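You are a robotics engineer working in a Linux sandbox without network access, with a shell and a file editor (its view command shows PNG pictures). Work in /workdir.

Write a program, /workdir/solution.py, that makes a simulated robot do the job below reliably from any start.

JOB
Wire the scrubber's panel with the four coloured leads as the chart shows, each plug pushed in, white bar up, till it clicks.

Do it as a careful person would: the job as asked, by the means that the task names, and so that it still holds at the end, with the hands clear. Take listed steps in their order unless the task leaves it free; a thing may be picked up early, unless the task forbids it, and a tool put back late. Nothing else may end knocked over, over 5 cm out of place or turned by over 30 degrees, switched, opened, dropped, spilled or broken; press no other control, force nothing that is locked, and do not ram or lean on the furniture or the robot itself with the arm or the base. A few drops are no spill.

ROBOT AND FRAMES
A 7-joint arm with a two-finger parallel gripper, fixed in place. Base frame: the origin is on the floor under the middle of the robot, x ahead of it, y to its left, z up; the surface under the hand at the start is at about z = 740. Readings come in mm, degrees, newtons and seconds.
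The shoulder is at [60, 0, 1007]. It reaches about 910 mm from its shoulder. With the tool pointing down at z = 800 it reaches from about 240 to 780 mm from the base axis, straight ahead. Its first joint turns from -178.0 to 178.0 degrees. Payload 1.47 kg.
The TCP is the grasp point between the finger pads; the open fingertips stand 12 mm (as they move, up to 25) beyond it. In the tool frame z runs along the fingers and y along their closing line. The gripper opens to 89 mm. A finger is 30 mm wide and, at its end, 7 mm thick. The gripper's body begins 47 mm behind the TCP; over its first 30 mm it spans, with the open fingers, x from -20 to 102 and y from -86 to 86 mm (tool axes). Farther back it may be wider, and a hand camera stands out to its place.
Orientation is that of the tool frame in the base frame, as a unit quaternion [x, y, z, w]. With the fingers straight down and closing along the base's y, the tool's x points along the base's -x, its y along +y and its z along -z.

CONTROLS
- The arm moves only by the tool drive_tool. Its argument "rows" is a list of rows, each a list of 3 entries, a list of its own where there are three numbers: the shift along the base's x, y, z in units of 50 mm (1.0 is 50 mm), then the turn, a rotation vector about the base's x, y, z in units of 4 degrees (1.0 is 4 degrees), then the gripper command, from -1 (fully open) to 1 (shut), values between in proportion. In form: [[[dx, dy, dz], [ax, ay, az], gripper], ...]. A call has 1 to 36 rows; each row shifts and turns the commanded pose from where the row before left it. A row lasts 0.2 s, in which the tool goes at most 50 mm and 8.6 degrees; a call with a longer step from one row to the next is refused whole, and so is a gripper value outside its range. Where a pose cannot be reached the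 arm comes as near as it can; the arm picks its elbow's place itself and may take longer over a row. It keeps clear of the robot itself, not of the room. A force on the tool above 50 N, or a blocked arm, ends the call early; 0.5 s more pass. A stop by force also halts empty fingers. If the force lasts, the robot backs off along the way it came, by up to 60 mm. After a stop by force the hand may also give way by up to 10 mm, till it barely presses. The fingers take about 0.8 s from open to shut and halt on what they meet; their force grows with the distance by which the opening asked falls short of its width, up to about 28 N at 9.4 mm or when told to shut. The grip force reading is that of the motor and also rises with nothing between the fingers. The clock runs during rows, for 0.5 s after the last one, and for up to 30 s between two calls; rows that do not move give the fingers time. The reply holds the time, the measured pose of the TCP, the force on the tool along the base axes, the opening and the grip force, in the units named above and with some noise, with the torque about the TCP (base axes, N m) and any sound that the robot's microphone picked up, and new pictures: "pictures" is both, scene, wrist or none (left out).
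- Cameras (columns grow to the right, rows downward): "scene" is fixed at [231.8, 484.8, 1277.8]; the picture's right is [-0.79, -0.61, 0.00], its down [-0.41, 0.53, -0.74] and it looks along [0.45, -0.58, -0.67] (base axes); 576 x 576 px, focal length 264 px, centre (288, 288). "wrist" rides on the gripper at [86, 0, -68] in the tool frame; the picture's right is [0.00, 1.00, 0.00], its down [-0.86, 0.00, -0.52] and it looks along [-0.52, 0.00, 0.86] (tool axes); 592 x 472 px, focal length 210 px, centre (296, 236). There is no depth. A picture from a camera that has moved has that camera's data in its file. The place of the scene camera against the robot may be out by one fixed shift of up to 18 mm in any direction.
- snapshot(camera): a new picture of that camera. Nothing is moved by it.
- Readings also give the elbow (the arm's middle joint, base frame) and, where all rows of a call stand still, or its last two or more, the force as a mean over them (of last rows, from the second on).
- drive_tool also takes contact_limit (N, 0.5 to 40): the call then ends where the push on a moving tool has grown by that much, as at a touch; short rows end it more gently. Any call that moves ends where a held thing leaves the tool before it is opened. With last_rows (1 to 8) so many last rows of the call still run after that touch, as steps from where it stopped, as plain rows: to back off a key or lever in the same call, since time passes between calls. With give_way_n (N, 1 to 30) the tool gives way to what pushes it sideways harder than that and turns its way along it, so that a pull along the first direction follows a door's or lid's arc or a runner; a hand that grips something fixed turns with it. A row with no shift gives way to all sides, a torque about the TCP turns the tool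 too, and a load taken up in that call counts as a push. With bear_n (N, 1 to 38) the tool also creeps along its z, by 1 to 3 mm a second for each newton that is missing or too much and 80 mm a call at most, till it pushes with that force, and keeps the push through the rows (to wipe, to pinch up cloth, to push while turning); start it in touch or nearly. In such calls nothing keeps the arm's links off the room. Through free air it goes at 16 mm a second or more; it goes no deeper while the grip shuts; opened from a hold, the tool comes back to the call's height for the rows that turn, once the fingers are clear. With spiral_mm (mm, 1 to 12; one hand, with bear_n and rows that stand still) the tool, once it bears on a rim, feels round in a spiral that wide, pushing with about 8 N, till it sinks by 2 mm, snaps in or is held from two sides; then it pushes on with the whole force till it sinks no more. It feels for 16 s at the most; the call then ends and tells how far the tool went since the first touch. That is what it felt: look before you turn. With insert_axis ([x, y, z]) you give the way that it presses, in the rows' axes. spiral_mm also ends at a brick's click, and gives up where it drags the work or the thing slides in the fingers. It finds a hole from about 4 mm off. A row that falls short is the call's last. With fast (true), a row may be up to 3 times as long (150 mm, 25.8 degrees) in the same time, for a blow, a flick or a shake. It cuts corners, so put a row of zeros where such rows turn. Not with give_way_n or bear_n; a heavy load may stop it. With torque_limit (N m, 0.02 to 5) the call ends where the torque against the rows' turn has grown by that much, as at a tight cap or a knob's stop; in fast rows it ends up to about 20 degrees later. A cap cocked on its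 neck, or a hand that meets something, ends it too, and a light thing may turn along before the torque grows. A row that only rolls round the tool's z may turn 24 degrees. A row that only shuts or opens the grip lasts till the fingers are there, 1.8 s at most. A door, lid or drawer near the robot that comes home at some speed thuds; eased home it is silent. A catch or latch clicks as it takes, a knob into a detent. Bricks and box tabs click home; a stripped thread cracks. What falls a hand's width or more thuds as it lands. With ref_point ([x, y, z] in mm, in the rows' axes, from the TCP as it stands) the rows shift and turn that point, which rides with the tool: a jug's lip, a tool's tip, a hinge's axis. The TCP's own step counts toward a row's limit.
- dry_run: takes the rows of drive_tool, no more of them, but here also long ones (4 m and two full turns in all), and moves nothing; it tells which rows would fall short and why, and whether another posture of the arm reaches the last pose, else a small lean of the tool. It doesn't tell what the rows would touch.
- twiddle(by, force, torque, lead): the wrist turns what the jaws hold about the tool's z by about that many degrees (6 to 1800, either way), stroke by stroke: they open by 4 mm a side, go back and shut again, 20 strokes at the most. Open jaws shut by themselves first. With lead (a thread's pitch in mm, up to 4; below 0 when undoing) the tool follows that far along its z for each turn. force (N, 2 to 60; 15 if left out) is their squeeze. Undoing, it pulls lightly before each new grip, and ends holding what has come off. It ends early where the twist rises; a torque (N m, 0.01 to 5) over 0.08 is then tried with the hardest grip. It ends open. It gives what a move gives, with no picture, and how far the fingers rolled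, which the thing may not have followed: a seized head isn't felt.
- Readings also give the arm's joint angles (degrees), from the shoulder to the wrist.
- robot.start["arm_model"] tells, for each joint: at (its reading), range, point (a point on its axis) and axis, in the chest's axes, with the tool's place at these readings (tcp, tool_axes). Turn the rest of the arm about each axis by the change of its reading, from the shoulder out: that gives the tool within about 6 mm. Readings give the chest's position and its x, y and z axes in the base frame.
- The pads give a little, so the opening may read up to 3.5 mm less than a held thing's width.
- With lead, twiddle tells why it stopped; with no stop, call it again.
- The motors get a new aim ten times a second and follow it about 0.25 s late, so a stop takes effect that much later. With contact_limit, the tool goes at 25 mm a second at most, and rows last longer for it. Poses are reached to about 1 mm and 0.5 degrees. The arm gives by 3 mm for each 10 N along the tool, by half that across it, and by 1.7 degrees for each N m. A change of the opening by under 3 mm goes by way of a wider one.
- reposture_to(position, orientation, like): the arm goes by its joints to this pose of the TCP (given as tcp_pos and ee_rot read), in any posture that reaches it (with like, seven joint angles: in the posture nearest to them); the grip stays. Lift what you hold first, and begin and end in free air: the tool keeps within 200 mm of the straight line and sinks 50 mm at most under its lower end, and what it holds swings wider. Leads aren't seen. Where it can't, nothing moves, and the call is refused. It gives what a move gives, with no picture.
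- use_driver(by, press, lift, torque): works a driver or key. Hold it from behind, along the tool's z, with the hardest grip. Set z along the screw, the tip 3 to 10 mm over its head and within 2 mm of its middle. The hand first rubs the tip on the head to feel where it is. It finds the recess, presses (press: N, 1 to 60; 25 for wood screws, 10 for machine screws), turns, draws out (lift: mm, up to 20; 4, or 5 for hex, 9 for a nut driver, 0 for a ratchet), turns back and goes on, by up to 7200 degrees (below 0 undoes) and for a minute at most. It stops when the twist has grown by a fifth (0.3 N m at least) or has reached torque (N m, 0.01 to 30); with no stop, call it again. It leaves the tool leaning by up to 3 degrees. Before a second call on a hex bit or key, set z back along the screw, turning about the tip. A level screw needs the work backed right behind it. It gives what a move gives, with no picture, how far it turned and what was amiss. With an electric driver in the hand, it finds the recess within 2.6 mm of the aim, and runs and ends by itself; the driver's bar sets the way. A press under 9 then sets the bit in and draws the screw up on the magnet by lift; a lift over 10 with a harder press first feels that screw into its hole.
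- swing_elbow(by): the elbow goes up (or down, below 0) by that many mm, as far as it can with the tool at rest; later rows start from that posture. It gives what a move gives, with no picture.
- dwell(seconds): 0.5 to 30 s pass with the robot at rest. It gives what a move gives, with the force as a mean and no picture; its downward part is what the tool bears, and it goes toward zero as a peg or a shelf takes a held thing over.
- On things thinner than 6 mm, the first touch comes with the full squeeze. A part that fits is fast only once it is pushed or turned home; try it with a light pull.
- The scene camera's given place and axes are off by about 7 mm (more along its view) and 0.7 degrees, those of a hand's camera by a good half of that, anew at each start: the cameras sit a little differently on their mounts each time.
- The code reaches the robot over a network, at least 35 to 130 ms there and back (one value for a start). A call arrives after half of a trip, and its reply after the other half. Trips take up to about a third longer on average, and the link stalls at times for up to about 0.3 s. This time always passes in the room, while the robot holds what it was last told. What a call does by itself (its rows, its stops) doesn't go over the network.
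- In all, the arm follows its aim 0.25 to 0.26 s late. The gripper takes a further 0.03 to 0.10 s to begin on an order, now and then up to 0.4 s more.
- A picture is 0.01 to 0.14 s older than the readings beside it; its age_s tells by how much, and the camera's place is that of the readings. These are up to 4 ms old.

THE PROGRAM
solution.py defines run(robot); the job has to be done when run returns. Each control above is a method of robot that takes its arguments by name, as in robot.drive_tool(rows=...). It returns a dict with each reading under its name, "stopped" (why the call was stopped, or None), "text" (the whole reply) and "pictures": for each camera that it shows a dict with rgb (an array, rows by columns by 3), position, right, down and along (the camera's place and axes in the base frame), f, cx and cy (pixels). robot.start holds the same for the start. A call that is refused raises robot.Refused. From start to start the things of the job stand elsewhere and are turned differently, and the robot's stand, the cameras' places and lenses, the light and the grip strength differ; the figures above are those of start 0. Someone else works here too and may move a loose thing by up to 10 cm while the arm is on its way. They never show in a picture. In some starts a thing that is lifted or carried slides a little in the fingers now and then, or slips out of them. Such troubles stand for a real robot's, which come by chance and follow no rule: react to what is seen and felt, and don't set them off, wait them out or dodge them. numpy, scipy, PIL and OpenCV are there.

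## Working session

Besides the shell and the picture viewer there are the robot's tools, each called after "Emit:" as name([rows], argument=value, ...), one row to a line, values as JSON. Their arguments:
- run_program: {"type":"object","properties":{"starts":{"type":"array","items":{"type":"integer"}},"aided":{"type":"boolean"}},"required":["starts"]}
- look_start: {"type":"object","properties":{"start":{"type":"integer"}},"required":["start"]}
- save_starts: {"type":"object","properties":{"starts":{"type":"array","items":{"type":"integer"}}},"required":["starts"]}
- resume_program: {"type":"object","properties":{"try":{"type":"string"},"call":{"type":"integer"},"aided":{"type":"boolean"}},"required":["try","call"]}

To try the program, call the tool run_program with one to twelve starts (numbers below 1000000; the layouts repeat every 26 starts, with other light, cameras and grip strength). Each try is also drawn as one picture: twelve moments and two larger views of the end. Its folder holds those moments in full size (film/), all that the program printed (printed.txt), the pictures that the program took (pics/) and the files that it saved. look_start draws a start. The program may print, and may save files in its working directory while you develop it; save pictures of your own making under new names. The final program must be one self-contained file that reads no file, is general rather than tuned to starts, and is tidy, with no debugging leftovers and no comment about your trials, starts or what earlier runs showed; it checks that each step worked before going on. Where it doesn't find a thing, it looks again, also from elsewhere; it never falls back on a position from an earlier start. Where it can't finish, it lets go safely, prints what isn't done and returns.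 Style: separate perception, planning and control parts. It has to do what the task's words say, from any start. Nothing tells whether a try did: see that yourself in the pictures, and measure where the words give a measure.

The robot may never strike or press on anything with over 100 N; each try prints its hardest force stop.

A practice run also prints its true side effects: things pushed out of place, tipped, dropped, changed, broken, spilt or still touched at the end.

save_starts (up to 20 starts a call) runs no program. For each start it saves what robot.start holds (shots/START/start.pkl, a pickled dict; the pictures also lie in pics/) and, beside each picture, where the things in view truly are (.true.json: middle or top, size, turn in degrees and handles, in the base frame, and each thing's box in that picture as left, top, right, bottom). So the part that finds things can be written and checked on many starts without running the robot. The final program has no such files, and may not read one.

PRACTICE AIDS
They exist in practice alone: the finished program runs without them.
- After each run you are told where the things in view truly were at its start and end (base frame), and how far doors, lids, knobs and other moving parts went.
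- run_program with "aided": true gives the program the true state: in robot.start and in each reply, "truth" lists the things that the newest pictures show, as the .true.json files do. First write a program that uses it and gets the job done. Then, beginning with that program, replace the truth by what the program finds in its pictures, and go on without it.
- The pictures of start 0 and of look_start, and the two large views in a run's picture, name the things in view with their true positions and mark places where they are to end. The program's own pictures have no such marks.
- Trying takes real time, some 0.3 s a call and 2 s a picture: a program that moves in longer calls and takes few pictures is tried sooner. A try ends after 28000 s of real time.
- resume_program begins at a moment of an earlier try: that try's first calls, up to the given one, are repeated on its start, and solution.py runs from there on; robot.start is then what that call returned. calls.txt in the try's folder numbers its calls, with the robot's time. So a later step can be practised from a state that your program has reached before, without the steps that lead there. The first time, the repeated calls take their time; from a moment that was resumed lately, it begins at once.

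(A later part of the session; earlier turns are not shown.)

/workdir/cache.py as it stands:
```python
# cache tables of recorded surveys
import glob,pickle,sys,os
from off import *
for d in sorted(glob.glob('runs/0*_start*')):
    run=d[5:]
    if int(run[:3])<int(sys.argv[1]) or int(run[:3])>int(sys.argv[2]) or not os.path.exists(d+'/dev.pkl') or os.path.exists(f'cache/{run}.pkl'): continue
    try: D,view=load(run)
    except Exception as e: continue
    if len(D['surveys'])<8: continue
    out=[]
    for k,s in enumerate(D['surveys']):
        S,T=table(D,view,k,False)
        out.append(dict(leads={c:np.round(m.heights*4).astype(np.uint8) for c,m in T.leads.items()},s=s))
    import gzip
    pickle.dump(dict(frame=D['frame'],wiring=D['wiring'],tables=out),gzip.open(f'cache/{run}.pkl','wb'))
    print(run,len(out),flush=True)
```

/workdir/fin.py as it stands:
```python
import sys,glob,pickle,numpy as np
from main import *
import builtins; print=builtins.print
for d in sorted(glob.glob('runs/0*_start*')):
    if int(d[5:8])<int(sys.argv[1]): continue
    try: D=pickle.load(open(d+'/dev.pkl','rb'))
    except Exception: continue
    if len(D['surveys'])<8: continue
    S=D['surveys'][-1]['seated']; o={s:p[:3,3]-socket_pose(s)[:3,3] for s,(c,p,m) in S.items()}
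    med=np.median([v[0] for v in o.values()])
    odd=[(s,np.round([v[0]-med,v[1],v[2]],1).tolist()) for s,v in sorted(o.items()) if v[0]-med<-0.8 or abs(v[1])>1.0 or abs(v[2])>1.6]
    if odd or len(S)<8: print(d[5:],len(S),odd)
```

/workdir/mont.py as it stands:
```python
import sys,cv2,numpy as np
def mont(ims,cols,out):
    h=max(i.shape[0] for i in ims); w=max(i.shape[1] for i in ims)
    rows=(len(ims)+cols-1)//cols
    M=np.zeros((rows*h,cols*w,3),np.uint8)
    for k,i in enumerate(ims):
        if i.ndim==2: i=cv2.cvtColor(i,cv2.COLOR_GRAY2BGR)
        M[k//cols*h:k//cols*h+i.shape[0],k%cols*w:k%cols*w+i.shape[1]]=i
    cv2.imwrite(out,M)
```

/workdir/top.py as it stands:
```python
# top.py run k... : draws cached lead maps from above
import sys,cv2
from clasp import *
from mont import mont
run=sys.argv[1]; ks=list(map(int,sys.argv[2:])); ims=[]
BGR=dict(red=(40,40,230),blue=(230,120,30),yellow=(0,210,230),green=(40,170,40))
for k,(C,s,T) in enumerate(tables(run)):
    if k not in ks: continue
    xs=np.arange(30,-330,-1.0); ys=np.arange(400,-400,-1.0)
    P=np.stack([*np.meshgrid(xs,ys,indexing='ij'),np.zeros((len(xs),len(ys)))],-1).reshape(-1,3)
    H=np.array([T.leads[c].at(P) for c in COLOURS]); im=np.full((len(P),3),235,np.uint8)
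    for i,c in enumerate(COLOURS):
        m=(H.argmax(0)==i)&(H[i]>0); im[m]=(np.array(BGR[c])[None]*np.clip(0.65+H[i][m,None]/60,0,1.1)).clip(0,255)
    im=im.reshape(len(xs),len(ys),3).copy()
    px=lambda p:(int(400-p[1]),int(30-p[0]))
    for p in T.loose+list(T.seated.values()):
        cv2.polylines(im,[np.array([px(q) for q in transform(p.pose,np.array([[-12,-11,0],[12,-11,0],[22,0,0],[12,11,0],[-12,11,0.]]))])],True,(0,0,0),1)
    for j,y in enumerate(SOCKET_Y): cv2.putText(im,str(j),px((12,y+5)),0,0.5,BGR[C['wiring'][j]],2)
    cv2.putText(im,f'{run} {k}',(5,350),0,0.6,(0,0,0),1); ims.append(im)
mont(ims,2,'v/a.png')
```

```bash
cd /workdir && export OMP_NUM_THREADS=1 && python3 fin.py 31; for r in 108; do grep -vE "^      (option|remedy)|^         drag" runs/031_start$r/log.txt | cut -c1-210 | awk '/STEP insert green/{f=1} f' | grep -vE "^ +(loose|seated) " | head -150; done
```

```text
031_start106 8 [(0, [0.3, -1.5, -0.6]), (5, [-0.8, 2.0, 0.1])]
031_start108 8 [(7, [-2.1, -0.5, -1.1])]
031_start109 8 [(4, [-0.6, 0.2, 1.7])]
031_start117 8 [(6, [-0.8, 0.1, -0.3])]
031_start143 8 [(2, [-1.1, -0.8, -0.4]), (6, [-0.0, 1.2, -1.2])]
031_start83 8 [(2, [-0.8, -0.2, -1.0])]
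STEP insert green body -> 7 side 1 gap 36.0 cost 2.1/4.4 hand [-107. -100.   29.] [-38. -14.   0.] to [ -45. -290.   60.] t 185.2
   wind wrist 1 was 1 [139, 18, -87, 124, 21, 57, 175]
   close green [ -98.9 -106.6    8.5] yaw -38.0 pitch 0.0 roll 0.0 match 0.77
   down [-2.   0.3  0.2]
   gap 22.0 28.2 held [  5.2   0.  -22.7] [40, 32, -26, 118, 31, 22, 164]
   in hand: off [ 1.   1.3 -0.6] pitch 1.9
   at [-17.3   0.2  -0.1] held [  5.4   1.2 -22.5]
      t 228.6  heard None stop stopped in row 9: the force on the tool changed by as much as was asked; the commanded pos [-0.7, 1.6, -1.7]
   touched [-7.6  0.4 -0. ]
      t 232.4  heard snap stop stopped in row 4: it sank and bears again, or is held from two sides; the commanded pose i [-0.8, -0.4, -0.8]
   pushed [-0.4  0.7  0.8] snap 1 [7, 66, -16, 46, 28, 62, 125]
      socket 0 [-1.5 -0.1  0. ] -0.0 match 0.89 1
      socket 1 [-13.9   0.4  -0.5] 1.5 match 0.55 2
      socket 6 [-1.8  0.4  0.2] -0.3 match 0.86 2
SURVEY 3 views 28 to 31 t 246.0 seated [0, 6, 7] home [0, 6, 7]
   plug red [-28.   55.2   8.3] yaw 46.6 pitch 0.0 roll 0.0 match 0.79
   plug yellow [-110.4  -97.7    8.2] yaw 39.0 pitch 0.0 roll 0.0 match 0.83
   plug green [-30.7  24.3  12.6] yaw 6.3 pitch 0.3 roll -23.3 match 0.88
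   plug blue [-28.9 152.9   8.2] yaw -4.9 pitch 0.0 roll 0.0 match 0.81
   plug blue [-19.4 256.3   8.3] yaw -4.4 pitch 0.0 roll 0.0 match 0.78
STEP drag blue cable -> None side 1 gap 22.0 cost 5.0/15.5 hand [-118.  276.   25.] [-14.   0.   0.] to [-143.  239.   26.] t 246.0
   down [-1.1  2.6  3.3]
   gap 4.3 27.4 held [ 99.4   0.  -16.1] [115, 44, -64, 124, 56, 49, 165]
   wind wrist 1 was 1 [130, 35, -85, 132, 45, 54, 166]
      socket 0 [-0.4  0.1 -0.8] 2.6 match 0.89 1
      socket 3 [4.8 0.  0.1] -0.4 match 0.24 2
      socket 6 [-1.6  0.1  0.2] -0.2 match 0.87 2
SURVEY 4 views 32 to 35 t 291.6 seated [0, 6, 7] home [0, 6, 7]
   plug red [-27.8  54.9   8.5] yaw 46.5 pitch 0.0 roll 0.0 match 0.78
   plug yellow [-110.3  -97.9    8.6] yaw 39.0 pitch 0.0 roll 0.0 match 0.83
   plug green [-30.5  24.1  12.5] yaw 6.5 pitch -0.1 roll -21.4 match 0.86
   plug blue [-43.8 230.    7.9] yaw 1.5 pitch 0.0 roll 0.0 match 0.86
   plug blue [-28.6 152.8   7.9] yaw 5.4 pitch 0.0 roll 0.0 match 0.82
STEP insert blue body -> 1 side 1 gap 36.0 cost 0.0/0.0 hand [-49. 230.  26.] [1. 0. 0.] to [-39. 190.  58.] t 291.6
   close blue [-44.3 230.    7.9] yaw 1.3 pitch 0.0 roll 0.0 match 0.87
   down [ 0.6 -1.6 -0.5]
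   gap 21.8 27.9 held [  5.6   0.  -19.1] [76, 34, -31, 112, 25, 41, 164]
   in hand: off [ 4.5  1.  -4.3] pitch -0.5
   at [-16.3   0.1  -0.2] held [  5.5   0.8 -19.2]
      t 323.3  heard None stop stopped in row 8: the force on the tool changed by as much as was asked; the commanded pos [-0.7, -0.1, 0.2]
   touched [-10.9  -1.9  -0.9]
      t 328.2  heard snap stop stopped in row 4: it sank and bears again, or is held from two sides; the commanded pose i [-1.4, -0.2, -0.1]
   pushed [-0.6  0.4 -0.3] snap 1 [71, 34, -32, 105, 24, 47, 162]
   wind wrist 1 was 1 [128, 3, -85, 126, 3, 53, 176]
      socket 1 [-1.1  0.3 -0.3] 1.1 match 0.9 2
      socket 6 [-1.6  0.1  0.3] -0.3 match 0.86 2
SURVEY 5 views 38 to 40 t 344.8 seated [0, 1, 6, 7] home [0, 1, 6, 7]
   plug red [-26.9  55.7   8.5] yaw 49.9 pitch 0.0 roll 0.0 match 0.82
   plug yellow [-110.4  -98.     8.1] yaw 38.8 pitch 0.0 roll 0.0 match 0.82
   plug green [-27.9  24.7  12. ] yaw 8.2 pitch 1.9 roll -24.2 match 0.87
   plug blue [-29.2 152.1   7.7] yaw 25.4 pitch 0.0 roll 0.0 match 0.79
STEP drag yellow cable -> None side 1 gap 22.0 cost 3.5/16.0 hand [-162. -137.   25.] [39.  0.  0.] to [-209.  -79.   26.] t 344.8
   down [-1.2  1.   0.8]
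   gap 4.5 28.4 held [ 64.9   0.  -16.8] [9, 31, -3, 111, 3, 39, 100]
      socket 1 [-1.3 -0.   0. ] 0.1 match 0.9 2
      socket 6 [-3.   0.5  0.4] -1.3 match 0.84 1
SURVEY 6 views 41 to 43 t 381.1 seated [0, 1, 6, 7] home [0, 1, 6, 7]
   plug red [-35.9  55.1   8.3] yaw 52.6 pitch 0.0 roll 0.0 match 0.84
   plug yellow [-107.8  -59.5    8.4] yaw 14.2 pitch 0.0 roll 0.0 match 0.85
   plug green [-34.6  23.5  11.6] yaw 10.6 pitch 2.5 roll -26.5 match 0.87
   plug blue [-29.4 151.9   8. ] yaw 25.3 pitch 0.0 roll 0.0 match 0.78
STEP drag green cable -> None side 1 gap 22.0 cost 6.0/19.8 hand [-108.  -18.   25.] [56.  0.  0.] to [-157.   39.   26.] t 381.1
   wind wrist 1 was 1 [125, 44, -95, 123, 47, 70, 143]
   down [-0.3  0.6 -0.1]
   gap 3.6 28.2 held [ 75.3   0.  -13.5] [24, 28, -4, 116, 3, 37, 97]
      t 409.4  heard None stop stopped in row 5: the force on the tool changed by as much as was asked; the commanded pos [4.5, -2.9, 0.3]
Setback with a green plug: the arm was stopped: stopped in row 5: the force on the tool changed by as much as was asked; the commanded pose now lies on the row's line, as far along as the tool got
      socket 1 [-0.9 -0.   0. ] 0.2 match 0.89 2
      socket 6 [-1.7  0.6  0.4] -0.4 match 0.86 2
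SURVEY 7 views 44 to 46 t 425.7 seated [0, 1, 6, 7] home [0, 1, 6, 7]
   plug red [-44.8  68.1   8.7] yaw 60.4 pitch 0.0 roll 0.0 match 0.87
   plug yellow [-106.7  -59.1    8.5] yaw 14.4 pitch 0.0 roll 0.0 match 0.83
   plug green [-39.8  38.1   8.8] yaw 20.6 pitch 0.0 roll 0.0 match 0.81
   plug blue [-29.1 151.9   7.9] yaw 25.6 pitch 0.0 roll 0.0 match 0.80
STEP drag green cable -> None side 1 gap 22.0 cost 4.5/16.9 hand [-113.   -8.   25.] [51.  0.  0.] to [-211.  -45.   26.] t 425.7
   down [-1.6 -0.5  1. ]
   gap 4.2 27.4 held [ 81.5   0.  -16.2] [62, 36, -44, 115, 37, 43, 80]
      socket 1 [-1.1  0.1  0.1] -0.1 match 0.89 2
      socket 6 [-1.3  0.4 -0.1] 0.1 match 0.86 2
SURVEY 8 views 47 to 49 t 464.5 seated [0, 1, 6, 7] home [0, 1, 6, 7]
   plug red [-96.   96.8   7.9] yaw 10.7 pitch 0.0 roll 0.0 match 0.86
   plug yellow [-106.7  -58.7    8. ] yaw 15.9 pitch 0.0 roll 0.0 match 0.84
   plug green [-201.4    1.6    8. ] yaw 76.4 pitch 0.0 roll 0.0 match 0.85
   plug blue [-29.3 152.    8. ] yaw 25.4 pitch 0.0 roll 0.0 match 0.79
STEP insert red body -> 3 side 1 gap 36.0 cost 0.0/0.0 hand [-101.   96.   26.] [11.  0.  0.] to [-39.  25.  58.] t 464.5
   wind wrist 1 was 1 [131, 22, -93, 125, 26, 58, 158]
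   close red [-96.   96.8   7.9] yaw 10.7 pitch 0.0 roll 0.0 match 0.89
   down [-0.1 -0.9 -1.5]
   gap 22.3 27.9 held [  5.5   0.  -18.6] [28, 24, 4, 123, -3, 34, 159]
   in hand: off [ 2.1  0.8 -1.4] pitch -1.2
   at [-17.4  -0.2  -0.6] held [  5.7   0.7 -18.3]
      t 499.7  heard None stop stopped in row 8: the force on the tool changed by as much as was asked; the commanded pos [-0.7, -0.4, 0.1]
   touched [-10.8  -2.1  -0.6]
      t 504.9  heard snap stop stopped in row 4: it sank and bears again, or is held from two sides; the commanded pose i [-0.3, -0.8, 0.2]
   pushed [-0.5  0.1  0.1] snap 1 [27, 35, 0, 96, 0, 48, 162]
      socket 1 [-2.5 -0.1  0. ] -0.1 match 0.89 1
      socket 3 [-2.  -0.   0.4] -1.3 match 0.86 1
      socket 6 [-3.4  0.3  0.2] -0.8 match 0.82 1
SURVEY 9 views 52 to 54 t 516.0 seated [0, 1, 3, 6, 7] home [0, 1, 3, 6, 7]
   plug yellow [-106.8  -59.3    8. ] yaw 15.6 pitch 0.0 roll 0.0 match 0.84
   plug green [-201.5    1.2    8.1] yaw 76.5 pitch 0.0 roll 0.0 match 0.85
   plug blue [-28.9 151.7   7.7] yaw 25.7 pitch 0.0 roll 0.0 match 0.75
STEP insert yellow body -> 2 side 1 gap 36.0 cost 0.0/0.0 hand [-112.  -61.   26.] [16.  0.  0.] to [-39.  75.  58.] t 516.0
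   close yellow [-106.2  -59.     8. ] yaw 15.5 pitch 0.0 roll 0.0 match 0.88
   down [-0.3 -2.6 -0.2]
   gap 21.9 28.1 held [  4.9   0.  -18.7] [11, 30, 5, 112, -4, 38, 138]
   in hand: off [ 3.3  0.9 -2.3] pitch -1.2
   at [-17.1  -0.7  -0.7] held [  5.3   0.7 -18.3]
      t 546.8  heard None stop stopped in row 7: the force on the tool changed by as much as was asked; the commanded pos [0.1, -0.7, -0.8]
   touched [-10.5   1.2  -1. ]
      t 550.6  heard snap stop stopped in row 4: it sank and bears again, or is held from two sides; the commanded pose i [-0.7, -1.0, -1.0]
   pushed [-0.8  0.3  0.1] snap 1 [26, 33, 6, 100, -5, 48, 170]
      socket 1 [-2.2 -0.2  0.1] -0.4 match 0.88 1
      socket 2 [-2.3  0.1  0.2] -0.7 match 0.87 1
      socket 3 [-2.4  0.3  0.5] -1.5 match 0.86 1
      socket 6 [-2.4  0.5  0. ] -0.2 match 0.8 1
SURVEY 10 views 57 to 59 t 561.7 seated [0, 1, 2, 3, 6, 7] home [0, 1, 2, 3, 6, 7]
   plug green [-199.8   -3.7    8.6] yaw 71.2 pitch 0.0 roll 0.0 match 0.85
   plug blue [-29.6 151.7   8.1] yaw 25.5 pitch 0.0 roll 0.0 match 0.76
STEP insert green body -> 5 side 1 gap 36.0 cost 0.0/0.0 hand [-202.   -9.   26.] [71.  0.  0.] to [-39. -75.  57.] t 561.7
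   close green [-200.3   -4.9    8.6] yaw 71.1 pitch 0.0 roll 0.0 match 0.90
   down [ 0.1 -1.1 -1. ]
   gap 22.1 27.9 held [  6.4   0.  -17. ] [6, 16, 9, 135, -5, 29, 83]
   in hand: off [ 4.4  1.2 -3.8] pitch -1.0
   at [-16.9   0.4  -0.6] held [  6.5   1.  -16.9]
      t 592.8  heard None stop stopped in row 9: the force on the tool changed by as much as was asked; the commanded pos [0.9, -0.6, -1.8]
   touched [-7.8  0.4 -0.4]
      t 597.5  heard snap stop stopped in row 4: it sank and bears again, or is held from two sides; the commanded pose i [0.3, -0.3, -0.4]
   pushed [-0.7  0.6  0.6] snap 1 [18, 42, 0, 85, 2, 53, 152]
      socket 0 [-0.6  0.4 -0.1] 0.3 match 0.92 1
      socket 1 [-1.2  0.2 -0.1] 0.4 match 0.9 2
      socket 2 [-0.8  0.3 -0.6] 1.8 match 0.88 1
      socket 3 [-1.   0.2  0. ] -0.2 match 0.9 1
      socket 5 [-1.5  0.2  0. ] 0.2 match 0.91 2
SURVEY 11 views 62 to 64 t 609.5 seated [0, 1, 2, 3, 5, 6, 7] home [0, 1, 2, 3, 5, 6, 7]
   plug blue [-29.4 151.9   8.1] yaw 25.7 pitch 0.0 roll 0.0 match 0.79
STEP insert blue body -> 4 side 1 gap 36.0 cost 3.7/3.7 hand [-41. 146.  28.] [26. -8. -0.] to [-47. -25.  59.] t 609.5
   wind wrist 1 was 1 [126, 45, -96, 123, 47, 71, 143]
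   close blue [-29.4 152.    8.1] yaw 25.7 pitch 0.0 roll 0.0 match 0.80
   down [-2.3 -1.5  0.3]
   gap 22.0 27.6 held [ 10.1   0.  -22.4] [30, 28, 8, 117, 2, 29, 144]
   in hand: off [0.8 1.3 0.6] pitch 5.4
   at [-16.8   0.5  -1.3] held [ 10.7   1.3 -21.6]
      t 648.1  heard None stop stopped in row 7: the force on the tool changed by as much as was asked; the commanded pos [0.7, -0.7, -0.7]
   touched [-9.3  0.7 -0.8]
      t 651.7  heard snap stop stopped in row 4: it sank and bears again, or is held from two sides; the commanded pose i [0.7, -0.5, -0.6]
   pushed [-0.4  0.6  0.5] snap 1 [23, 33, -1, 103, 6, 37, 152]
      socket 0 [-1.3 -0.  -0.2] 0.5 match 0.88 2
      socket 1 [-0.8  0.3 -0.7] 2.0 match 0.9 1
      socket 2 [-1.2  0.   0.2] -0.4 match 0.88 2
```

View /workdir/runs/031_start108/film.png

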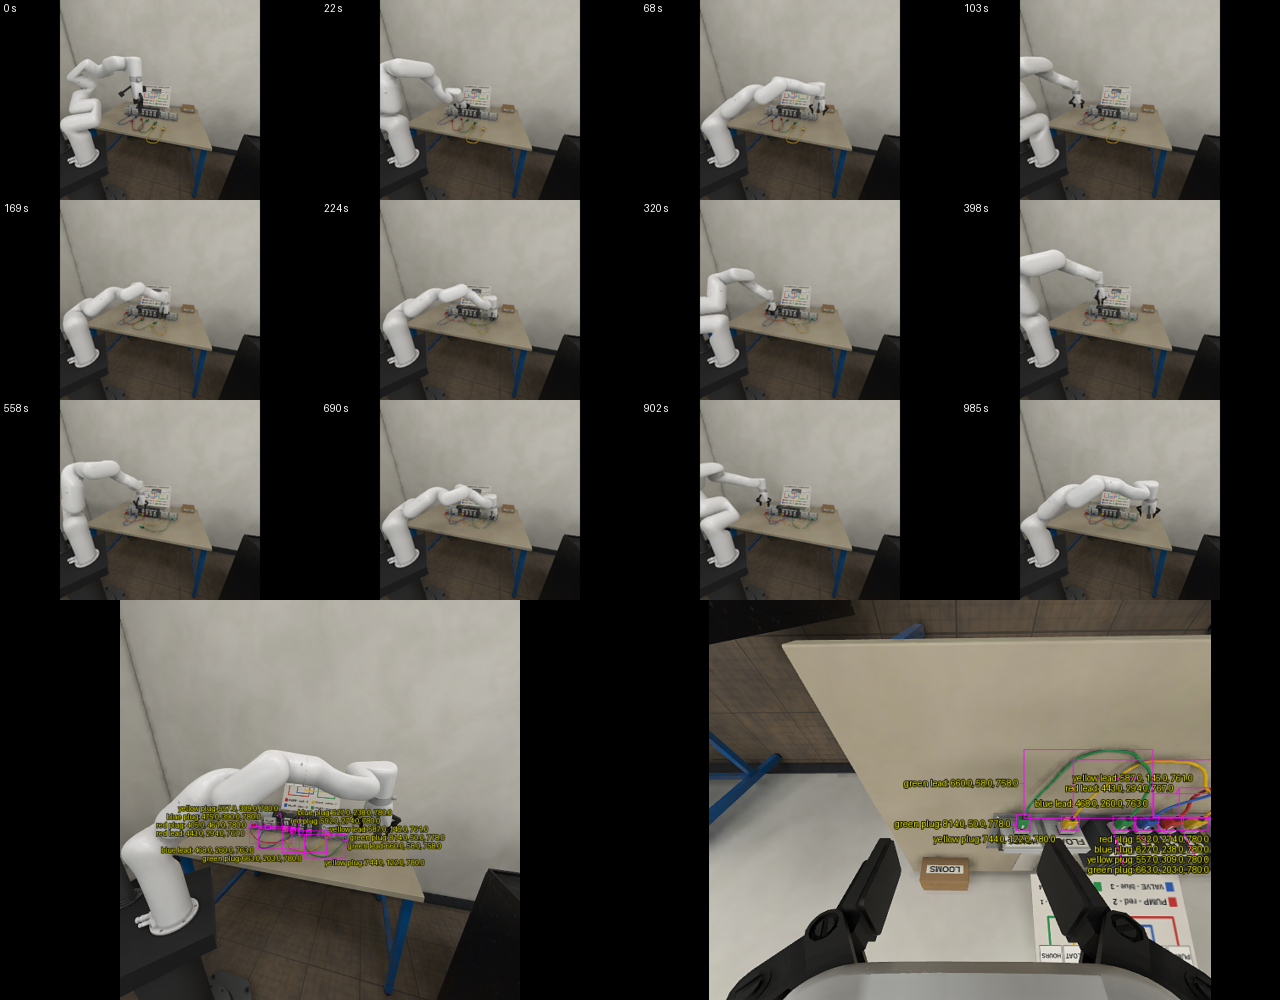

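```bash
cd /workdir && export OMP_NUM_THREADS=1 && for r in 108; do grep -vE "^      (option|remedy)|^         drag" runs/031_start$r/log.txt | cut -c1-230 | awk '/SURVEY 11/{f=1} f' | grep -vE "socket [0-6] " | tail -n +12 | head -90; done
```

```text
      t 651.7  heard snap stop stopped in row 4: it sank and bears again, or is held from two sides; the commanded pose i [0.7, -0.5, -0.6]
   pushed [-0.4  0.6  0.5] snap 1 [23, 33, -1, 103, 6, 37, 152]
      socket 7 [-3.1  0.9 -0.5] 1.8 match 0.9 2
SURVEY 12 views 67 to 71 t 668.3 seated [0, 1, 2, 3, 4, 5, 6, 7] home [0, 1, 2, 3, 4, 5, 6]
STEP press green boot -> 7 side 1 gap 13.0 cost 1.6/1.6 hand [ -56. -290.   67.] [  0. -16.   0.] to [ -47. -290.   67.] t 668.3
   wind wrist 1 was 1 [136, 16, -84, 124, 20, 56, 176]
   down [-0.3 -0.4  0.6]
   pressed short by -6.1 [0, 56, -1, 62, 15, 51, 127]
Setback with a green plug: the plug is not home
      socket 7 [-3.2  0.5 -1.5] 4.9 match 0.92 2
SURVEY 13 views 72 to 76 t 705.8 seated [0, 1, 2, 3, 4, 5, 6, 7] home [0, 1, 2, 3, 4, 5, 6]
STEP press green boot -> 7 side 1 gap 13.0 cost 2.2/6.2 hand [ -58. -290.   68.] [  0. -22.   0.] to [ -49. -290.   68.] t 705.8
   wind wrist 1 was 1 [139, 16, -87, 124, 19, 57, 175]
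   down [1.6 1.2 0.1]
   pressed short by -8.7 [-5, 54, 6, 68, 16, 44, 123]
Setback with a green plug: the plug is not home
      socket 7 [-3.3  0.4 -1.4] 4.7 match 0.92 2
SURVEY 14 views 77 to 81 t 744.9 seated [0, 1, 2, 3, 4, 5, 6, 7] home [0, 1, 2, 3, 4, 5, 6]
STEP press green boot -> 7 side 1 gap 13.0 cost 1.0/10.4 hand [ -54. -290.   66.] [  0. -10.   0.] to [ -45. -290.   66.] t 744.9
   wind wrist 1 was 1 [140, 17, -88, 125, 20, 56, 175]
   down [-1.   1.4 -0.6]
      t 769.0  heard None stop stopped in row 18: the force on the tool changed by as much as was asked; the commanded po [0.5, -0.2, -0.4]
   pressed short by 3.7 [1, 62, -2, 49, 9, 63, 132]
Setback with a green plug: the plug is not home
      socket 7 [-2.7 -0.  -1.3] 4.2 match 0.92 2
SURVEY 15 views 82 to 86 t 784.5 seated [0, 1, 2, 3, 4, 5, 6, 7] home [0, 1, 2, 3, 4, 5, 6]
STEP press green boot -> 7 side 1 gap 13.0 cost 1.6/16.6 hand [ -56. -290.   67.] [  0. -16.   0.] to [ -47. -290.   67.] t 784.5
   wind wrist 1 was 1 [138, 17, -87, 124, 20, 57, 175]
   down [ 1.7 -0.5 -1.8]
   pressed short by -6.8 [-3, 57, 5, 62, 9, 51, 129]
Setback with a green plug: the plug is not home
      socket 7 [-2.5 -0.1 -1.5] 4.6 match 0.91 2
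SURVEY 16 views 87 to 91 t 825.1 seated [0, 1, 2, 3, 4, 5, 6, 7] home [0, 1, 2, 3, 4, 5, 6]
   wind wrist 1 was 1 [138, 17, -86, 124, 20, 56, 176]
   wind wrist 1 was 1 [138, 32, -91, 123, 36, 63, 163]
      socket 7 [-2.3 -0.  -1.6] 4.8 match 0.91 2
SURVEY 17 views 92 to 98 t 859.5 seated [0, 1, 2, 3, 4, 5, 6, 7] home [0, 1, 2, 3, 4, 5, 6]
      socket 7 [-2.5 -0.1 -1.5] 4.6 match 0.92 2
SURVEY 18 views 99 to 105 t 884.9 seated [0, 1, 2, 3, 4, 5, 6, 7] home [0, 1, 2, 3, 4, 5, 6]
   wind wrist 1 was 1 [129, 41, -66, 90, 39, 74, 175]
No picture from there: out of reach
   wind wrist 1 was 1 [-132, -42, 110, 93, 40, 74, 106]
      socket 7 [-2.7 -0.4 -1.1] 3.3 match 0.9 1
SURVEY 19 views 106 to 112 t 922.2 seated [0, 1, 2, 3, 4, 5, 6, 7] home [0, 1, 2, 3, 4, 5, 6]
      socket 7 [-2.3 -0.  -1.7] 5.0 match 0.92 2
SURVEY 20 views 113 to 120 t 948.5 seated [0, 1, 2, 3, 4, 5, 6, 7] home [0, 1, 2, 3, 4, 5, 6]
   wind wrist 1 was 1 [130, 42, -66, 90, 39, 74, 175]
No picture from there: out of reach
   wind wrist 1 was 1 [-133, -42, 110, 94, 40, 74, 106]
      socket 7 [-3.5 -0.5 -1.1] 3.3 match 0.9 1
SURVEY 21 views 121 to 127 t 985.3 seated [0, 1, 2, 3, 4, 5, 6, 7] home [0, 1, 2, 3, 4, 5, 6]
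Not done: the plug in socket HOURS may not be home.
```

```bash
cd /workdir && for f in runs/0[23]*/log.txt; do awk -v f=$f '/^STEP press/{s=$3" "$6" lean "; match($0,/\] \[[^]]*\]/); s=s substr($0,RSTART+2,RLENGTH-2); stop=""} /stop stopped/{if(s)stop=$8} /pressed short/{print substr(f,6,13), s, "short", $4, "row", stop; s=""}' $f; done | column -t
```

```text
bash: column: command not found
```

```bash
cd /workdir && for f in runs/0[23]*/log.txt; do awk -v f=$f '/^STEP press/{s=$3" "$6" lean "; match($0,/\] \[[^]]*\]/); s=s substr($0,RSTART+2,RLENGTH-2); stop=""} /stop stopped/{if(s)stop=$9} /pressed short/{print substr(f,6,13), s, "short", $4, "row", stop; s=""}' $f; done
```

```text
025_start64/l blue 1 lean [ 0. -4.  0.] short -9.2 row 
025_start76/l blue 1 lean [ 0. -4.  0.] short -6.8 row 
026_start26/l yellow 2 lean [ 0. -4.  0.] short 1.4 row 18:
026_start26/l yellow 6 lean [ 0. -4.  0.] short 1.9 row 19:
026_start26/l yellow 6 lean [  0. -10.   0.] short 2.4 row 18:
026_start26/l yellow 2 lean [  0. -10.   0.] short 1.6 row 19:
026_start31/l green 5 lean [ 0. -4.  0.] short 1.5 row 22:
026_start31/l yellow 2 lean [ 0. -4.  0.] short 1.1 row 19:
026_start31/l green 5 lean [  0. -10.   0.] short 0.9 row 
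026_start31/l yellow 2 lean [  0. -10.   0.] short 0.9 row 18:
026_start32/l green 7 lean [  0. -16.   0.] short 1.0 row 22:
026_start32/l red 3 lean [ 0. -4.  0.] short 1.0 row 22:
026_start32/l yellow 2 lean [ 0. -4.  0.] short 1.6 row 19:
026_start32/l yellow 2 lean [  0. -10.   0.] short 1.2 row 19:
026_start34/l green 7 lean [ 0. -4.  0.] short 1.7 row 21:
026_start34/l yellow 2 lean [ 0. -4.  0.] short 0.8 row 19:
026_start34/l green 7 lean [  0. -10.   0.] short 1.9 row 22:
026_start35/l green 7 lean [ 0. -4.  0.] short 1.7 row 18:
026_start35/l yellow 2 lean [ 0. -4.  0.] short 1.6 row 18:
026_start36/l yellow 2 lean [ 0. -4.  0.] short 0.8 row 20:
026_start36/l green 5 lean [ 0. -4.  0.] short 0.2 row 21:
026_start36/l yellow 2 lean [  0. -10.   0.] short 0.4 row 22:
026_start41/l red 0 lean [ 0. -4.  0.] short 2.5 row 18:
026_start41/l yellow 2 lean [ 0. -4.  0.] short 2.1 row 19:
026_start41/l yellow 2 lean [  0. -10.   0.] short 2.3 row 18:
026_start42/l yellow 2 lean [ 0. -4.  0.] short 1.5 row 19:
026_start44/l green 7 lean [ 0. -4.  0.] short 0.2 row 
026_start44/l red 3 lean [ 0. -4.  0.] short 0.6 row 21:
026_start44/l green 7 lean [  0. -10.   0.] short 0.1 row 
026_start45/l green 7 lean [  0. -10.   0.] short 1.5 row 22:
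026_start45/l green 5 lean [ 0. -4.  0.] short 1.7 row 20:
026_start45/l blue 4 lean [ 0. -4.  0.] short 2.1 row 18:
026_start45/l yellow 2 lean [ 0. -4.  0.] short 1.5 row 19:
026_start45/l blue 1 lean [ 0. -4.  0.] short 1.5 row 19:
026_start45/l red 0 lean [ 0. -4.  0.] short 1.3 row 20:
026_start45/l blue 4 lean [  0. -10.   0.] short 2.2 row 20:
026_start59/l yellow 2 lean [ 0. -4.  0.] short -0.7 row 22:
026_start59/l yellow 6 lean [ 0. -4.  0.] short -1.0 row 22:
026_start59/l blue 4 lean [ 0. -4.  0.] short -0.6 row 22:
026_start59/l yellow 2 lean [  0. -10.   0.] short -0.7 row 21:
026_start59/l yellow 6 lean [  0. -10.   0.] short -1.1 row 
029_start91/l blue 4 lean [ 0. -4.  0.] short 0.9 row 19:
029_start91/l yellow 6 lean [ 0. -4.  0.] short -0.1 row 
029_start91/l blue 4 lean [  0. -10.   0.] short 0.9 row 
029_start91/l yellow 6 lean [  0. -10.   0.] short -0.2 row 
031_start106/ red 3 lean [ 0. -4.  0.] short 3.3 row 20:
031_start106/ green 5 lean [ 0. -4.  0.] short 3.2 row 17:
031_start106/ green 5 lean [  0. -10.   0.] short 2.4 row 17:
031_start108/ green 7 lean [  0. -16.   0.] short -6.1 row 
031_start108/ green 7 lean [  0. -22.   0.] short -8.7 row 
031_start108/ green 7 lean [  0. -10.   0.] short 3.7 row 18:
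031_start108/ green 7 lean [  0. -16.   0.] short -6.8 row 
031_start132/ red 3 lean [ 0. -4.  0.] short 1.4 row 19:
031_start143/ yellow 2 lean [ 0. -4.  0.] short 1.8 row 23:
031_start143/ yellow 2 lean [  0. -10.   0.] short 2.0 row 20:
031_start83/l yellow 2 lean [ 0. -4.  0.] short 3.0 row 18:
```

```bash
cd /workdir && export OMP_NUM_THREADS=1 && sed -i 's/^    if int(run\[:3\])<int(sys.argv\[1\])/    if len(sys.argv)>3 and run.split("start")[1] not in sys.argv[3:]: continue\n&/' cache.py && (python3 cache.py 31 31 106 132 & python3 cache.py 31 31 143 83; wait); for r in 106 143; do grep -E "^(STEP|Setb|SURVEY)" runs/031_start$r/log.txt | sed -E 's/^SURVEY ([0-9]+).*/S\1/' | cut -c1-140 | tr '\n' ' ' | sed 's/ S\([0-9]\)/\nS\1/g'; echo; echo; done
```

```text
031_start106 19
031_start143 19
031_start83 13
031_start132 24
S0 STEP insert green body -> 7 side 1 gap 36.0 cost 0.0/0.1 hand [-89. -85.  26.] [-32.   0.   0.] to [ -39. -290.   57.] t 48.4
S1 STEP insert yellow body -> 2 side 1 gap 31.0 cost 3.0/3.7 hand [ -66. -245.   28.] [-29.  -8.   0.] to [-43.  75.  59.] t 121.5
S2 STEP insert red body -> 3 side 1 gap 36.0 cost 3.1/3.1 hand [-89. -44.  31.] [54.  0.  0.] to [-40.  25.  61.] t 209.7
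S3 STEP insert yellow body -> 6 side -1 gap 36.0 cost 0.8/2.7 hand [ -74. -157.   29.] [-52.  -8.  -0.] to [ -43. -190.   58.] t 261.4
S4 STEP drag green body -> None side 1 gap 31.0 cost 6.0/16.6 hand [-44. -15.  28.] [34. -8.  0.] to [-78. -83.  29.] t 329.9
S5 STEP insert green body -> 5 side 1 gap 36.0 cost 0.0/0.0 hand [-72. -76.  26.] [20.  0.  0.] to [-39. -75.  57.] t 381.4
S6 STEP insert blue body -> 4 side 1 gap 36.0 cost 0.0/0.0 hand [-77. 266.  26.] [16.  0.  0.] to [-39. -25.  57.] t 437.8
S7 STEP insert blue body -> 1 side 1 gap 36.0 cost 0.8/1.0 hand [-124.  214.   28.] [58. -8.  0.] to [-43. 190.  59.] t 499.1
S8 STEP drag red cable -> None side 1 gap 22.0 cost 5.7/26.2 hand [-176.  -42.   25.] [81.  0.  0.] to [-212. -188.   26.] t 542.7 Setback with a red plug: the arm was stopped: stopped in row 9: the force on the tool changed by as much as was asked; the commanded pose no
S9 STEP press red boot -> 3 side 1 gap 13.0 cost 3.4/3.4 hand [-53.  25.  65.] [ 0. -4.  0.] to [-43.  25.  65.] t 584.6
S10 STEP lay red body -> None side 1 gap 36.0 cost 5.9/20.1 hand [-187.   51.   30.] [90.  0. -8.] to [-75. 229.  31.] t 610.5
S11 STEP drag red cable -> None side 1 gap 22.0 cost 11.7/26.6 hand [-149.  102.   36.] [62.  0.  0.] to [-192.  112.   34.] t 656.8
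S12 STEP drag red cable -> None side 1 gap 22.0 cost 5.0/24.0 hand [-196.   84.   25.] [69.  0.  0.] to [-232.  111.   26.] t 694.1
S13 STEP lay red body -> None side 1 gap 36.0 cost 0.0/16.6 hand [-171.  183.   26.] [62.  0.  0.] to [-105.  259.   27.] t 731.3
S14 STEP drag red cable -> None side 1 gap 22.0 cost 10.5/23.6 hand [-171.  128.   28.] [ 49.   0. -10.] to [-140.   59.   29.] t 769.5 Setback with a red plug: the arm was stopped: stopped in row 5: the force on the tool changed by as much as was asked; the commanded pose no
S15 STEP insert red body -> 0 side -1 gap 27.0 cost 10.3/10.8 hand [-126.  185.   31.] [35.  0.  0.] to [-40. 290.  61.] t 805.5
S16 STEP press green boot -> 5 side -1 gap 13.0 cost 0.4/0.4 hand [-52. -75.  65.] [ 0. -4.  0.] to [-43. -75.  65.] t 870.4
S17 STEP press green boot -> 5 side -1 gap 13.0 cost 1.0/5.0 hand [-54. -75.  66.] [  0. -10.   0.] to [-45. -75.  66.] t 901.9
S18 

S0 STEP insert red body -> 0 side -1 gap 36.0 cost 0.0/0.5 hand [-111.    7.   26.] [8. 0. 0.] to [-39. 290.  57.] t 51.6 Setback with a red plug: the arm could not go on from the grasp
S1 STEP insert yellow body -> 2 side 1 gap 36.0 cost 0.8/2.3 hand [ -44. -273.   28.] [27. -8. -0.] to [-43.  75.  59.] t 112.7
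S2 STEP insert blue body -> 4 side 1 gap 36.0 cost 0.0/6.9 hand [-126.  211.   26.] [33.  0.  0.] to [-39. -25.  57.] t 203.2
S3 STEP lay red body -> None side -1 gap 27.0 cost 7.5/15.8 hand [-101.   12.   29.] [-172.    0.    8.] to [-95. 233.  30.] t 273.0
S4 STEP insert red body -> 0 side -1 gap 36.0 cost 0.0/2.7 hand [-104.  224.   26.] [45.  0.  0.] to [-39. 290.  57.] t 349.9
S5 STEP lay yellow body -> None side 1 gap 31.0 cost 5.3/16.7 hand [-109. -105.   30.] [124.  -8.  -0.] to [ -57. -168.   31.] t 414.9
S6 STEP insert yellow body -> 6 side 1 gap 36.0 cost 0.0/6.9 hand [ -75. -155.   26.] [-42.   0.   0.] to [ -39. -190.   57.] t 483.9
S7 STEP insert green body -> 7 side 1 gap 36.0 cost 0.7/12.7 hand [-105.  -65.   26.] [10.  0.  0.] to [ -39. -290.   57.] t 550.8 Setback with a green plug: the arm was stopped: stopped in row 7: the force on the tool changed by as much as was asked; the commanded pose 
S8 STEP press yellow boot -> 2 side 1 gap 13.0 cost 0.4/0.4 hand [-53.  75.  65.] [ 0. -4.  0.] to [-43.  75.  65.] t 608.6
S9 STEP insert green body -> 7 side 1 gap 27.0 cost 15.4/15.4 hand [ -73. -155.   31.] [1. 0. 0.] to [ -40. -290.   62.] t 667.4
S10 STEP drag green cable -> None side 1 gap 14.0 cost 27.1/29.9 hand [-151. -134.   25.] [85.  0.  0.] to [-169. -238.   26.] t 740.5 Setback with a green plug: something is under the fingers
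S11 STEP drag green cable -> None side 1 gap 14.0 cost 13.1/22.2 hand [-150. -171.   25.] [90.  0.  0.] to [-176. -319.   26.] t 781.0
S12 STEP insert green body -> 5 side 1 gap 31.0 cost 2.6/2.6 hand [ -79. -131.   31.] [39. 10.  0.] to [-38. -75.  58.] t 829.6
S13 STEP drag red cable -> None side -1 gap 22.0 cost 4.0/16.2 hand [-112.   60.   25.] [-58.   0.   0.] to [-200.  117.   26.] t 880.5
S14 STEP insert red body -> 3 side -1 gap 36.0 cost 0.0/0.0 hand [-167.   69.   27.] [-62.   0.   0.] to [-39.  25.  57.] t 925.4 Setback with a red plug: the arm could not go on from the grasp
S15 STEP insert red body -> 3 side -1 gap 36.0 cost 0.8/4.8 hand [-169.   72.   29.] [-62.  -8.   0.] to [-43.  25.  58.] t 953.1
S16 STEP insert blue body -> 1 side 1 gap 31.0 cost 1.1/1.6 hand [-179.  186.   26.] [69.  0.  0.] to [-39. 190.  57.] t 998.5
S17 STEP press yellow boot -> 2 side 1 gap 13.0 cost 1.0/5.0 hand [-54.  75.  66.] [  0. -10.   0.] to [-45.  75.  66.] t 1063.9
S18 
```

```bash
cd /workdir && export OMP_NUM_THREADS=1 && python3 top.py 031_start106 0 1 2 3 4 6 8 10 13 18 && cp v/a.png v/b.png && python3 top.py 031_start143 2 3 5 6 7 9 10 12 13 18
```

```text
(no output)
```

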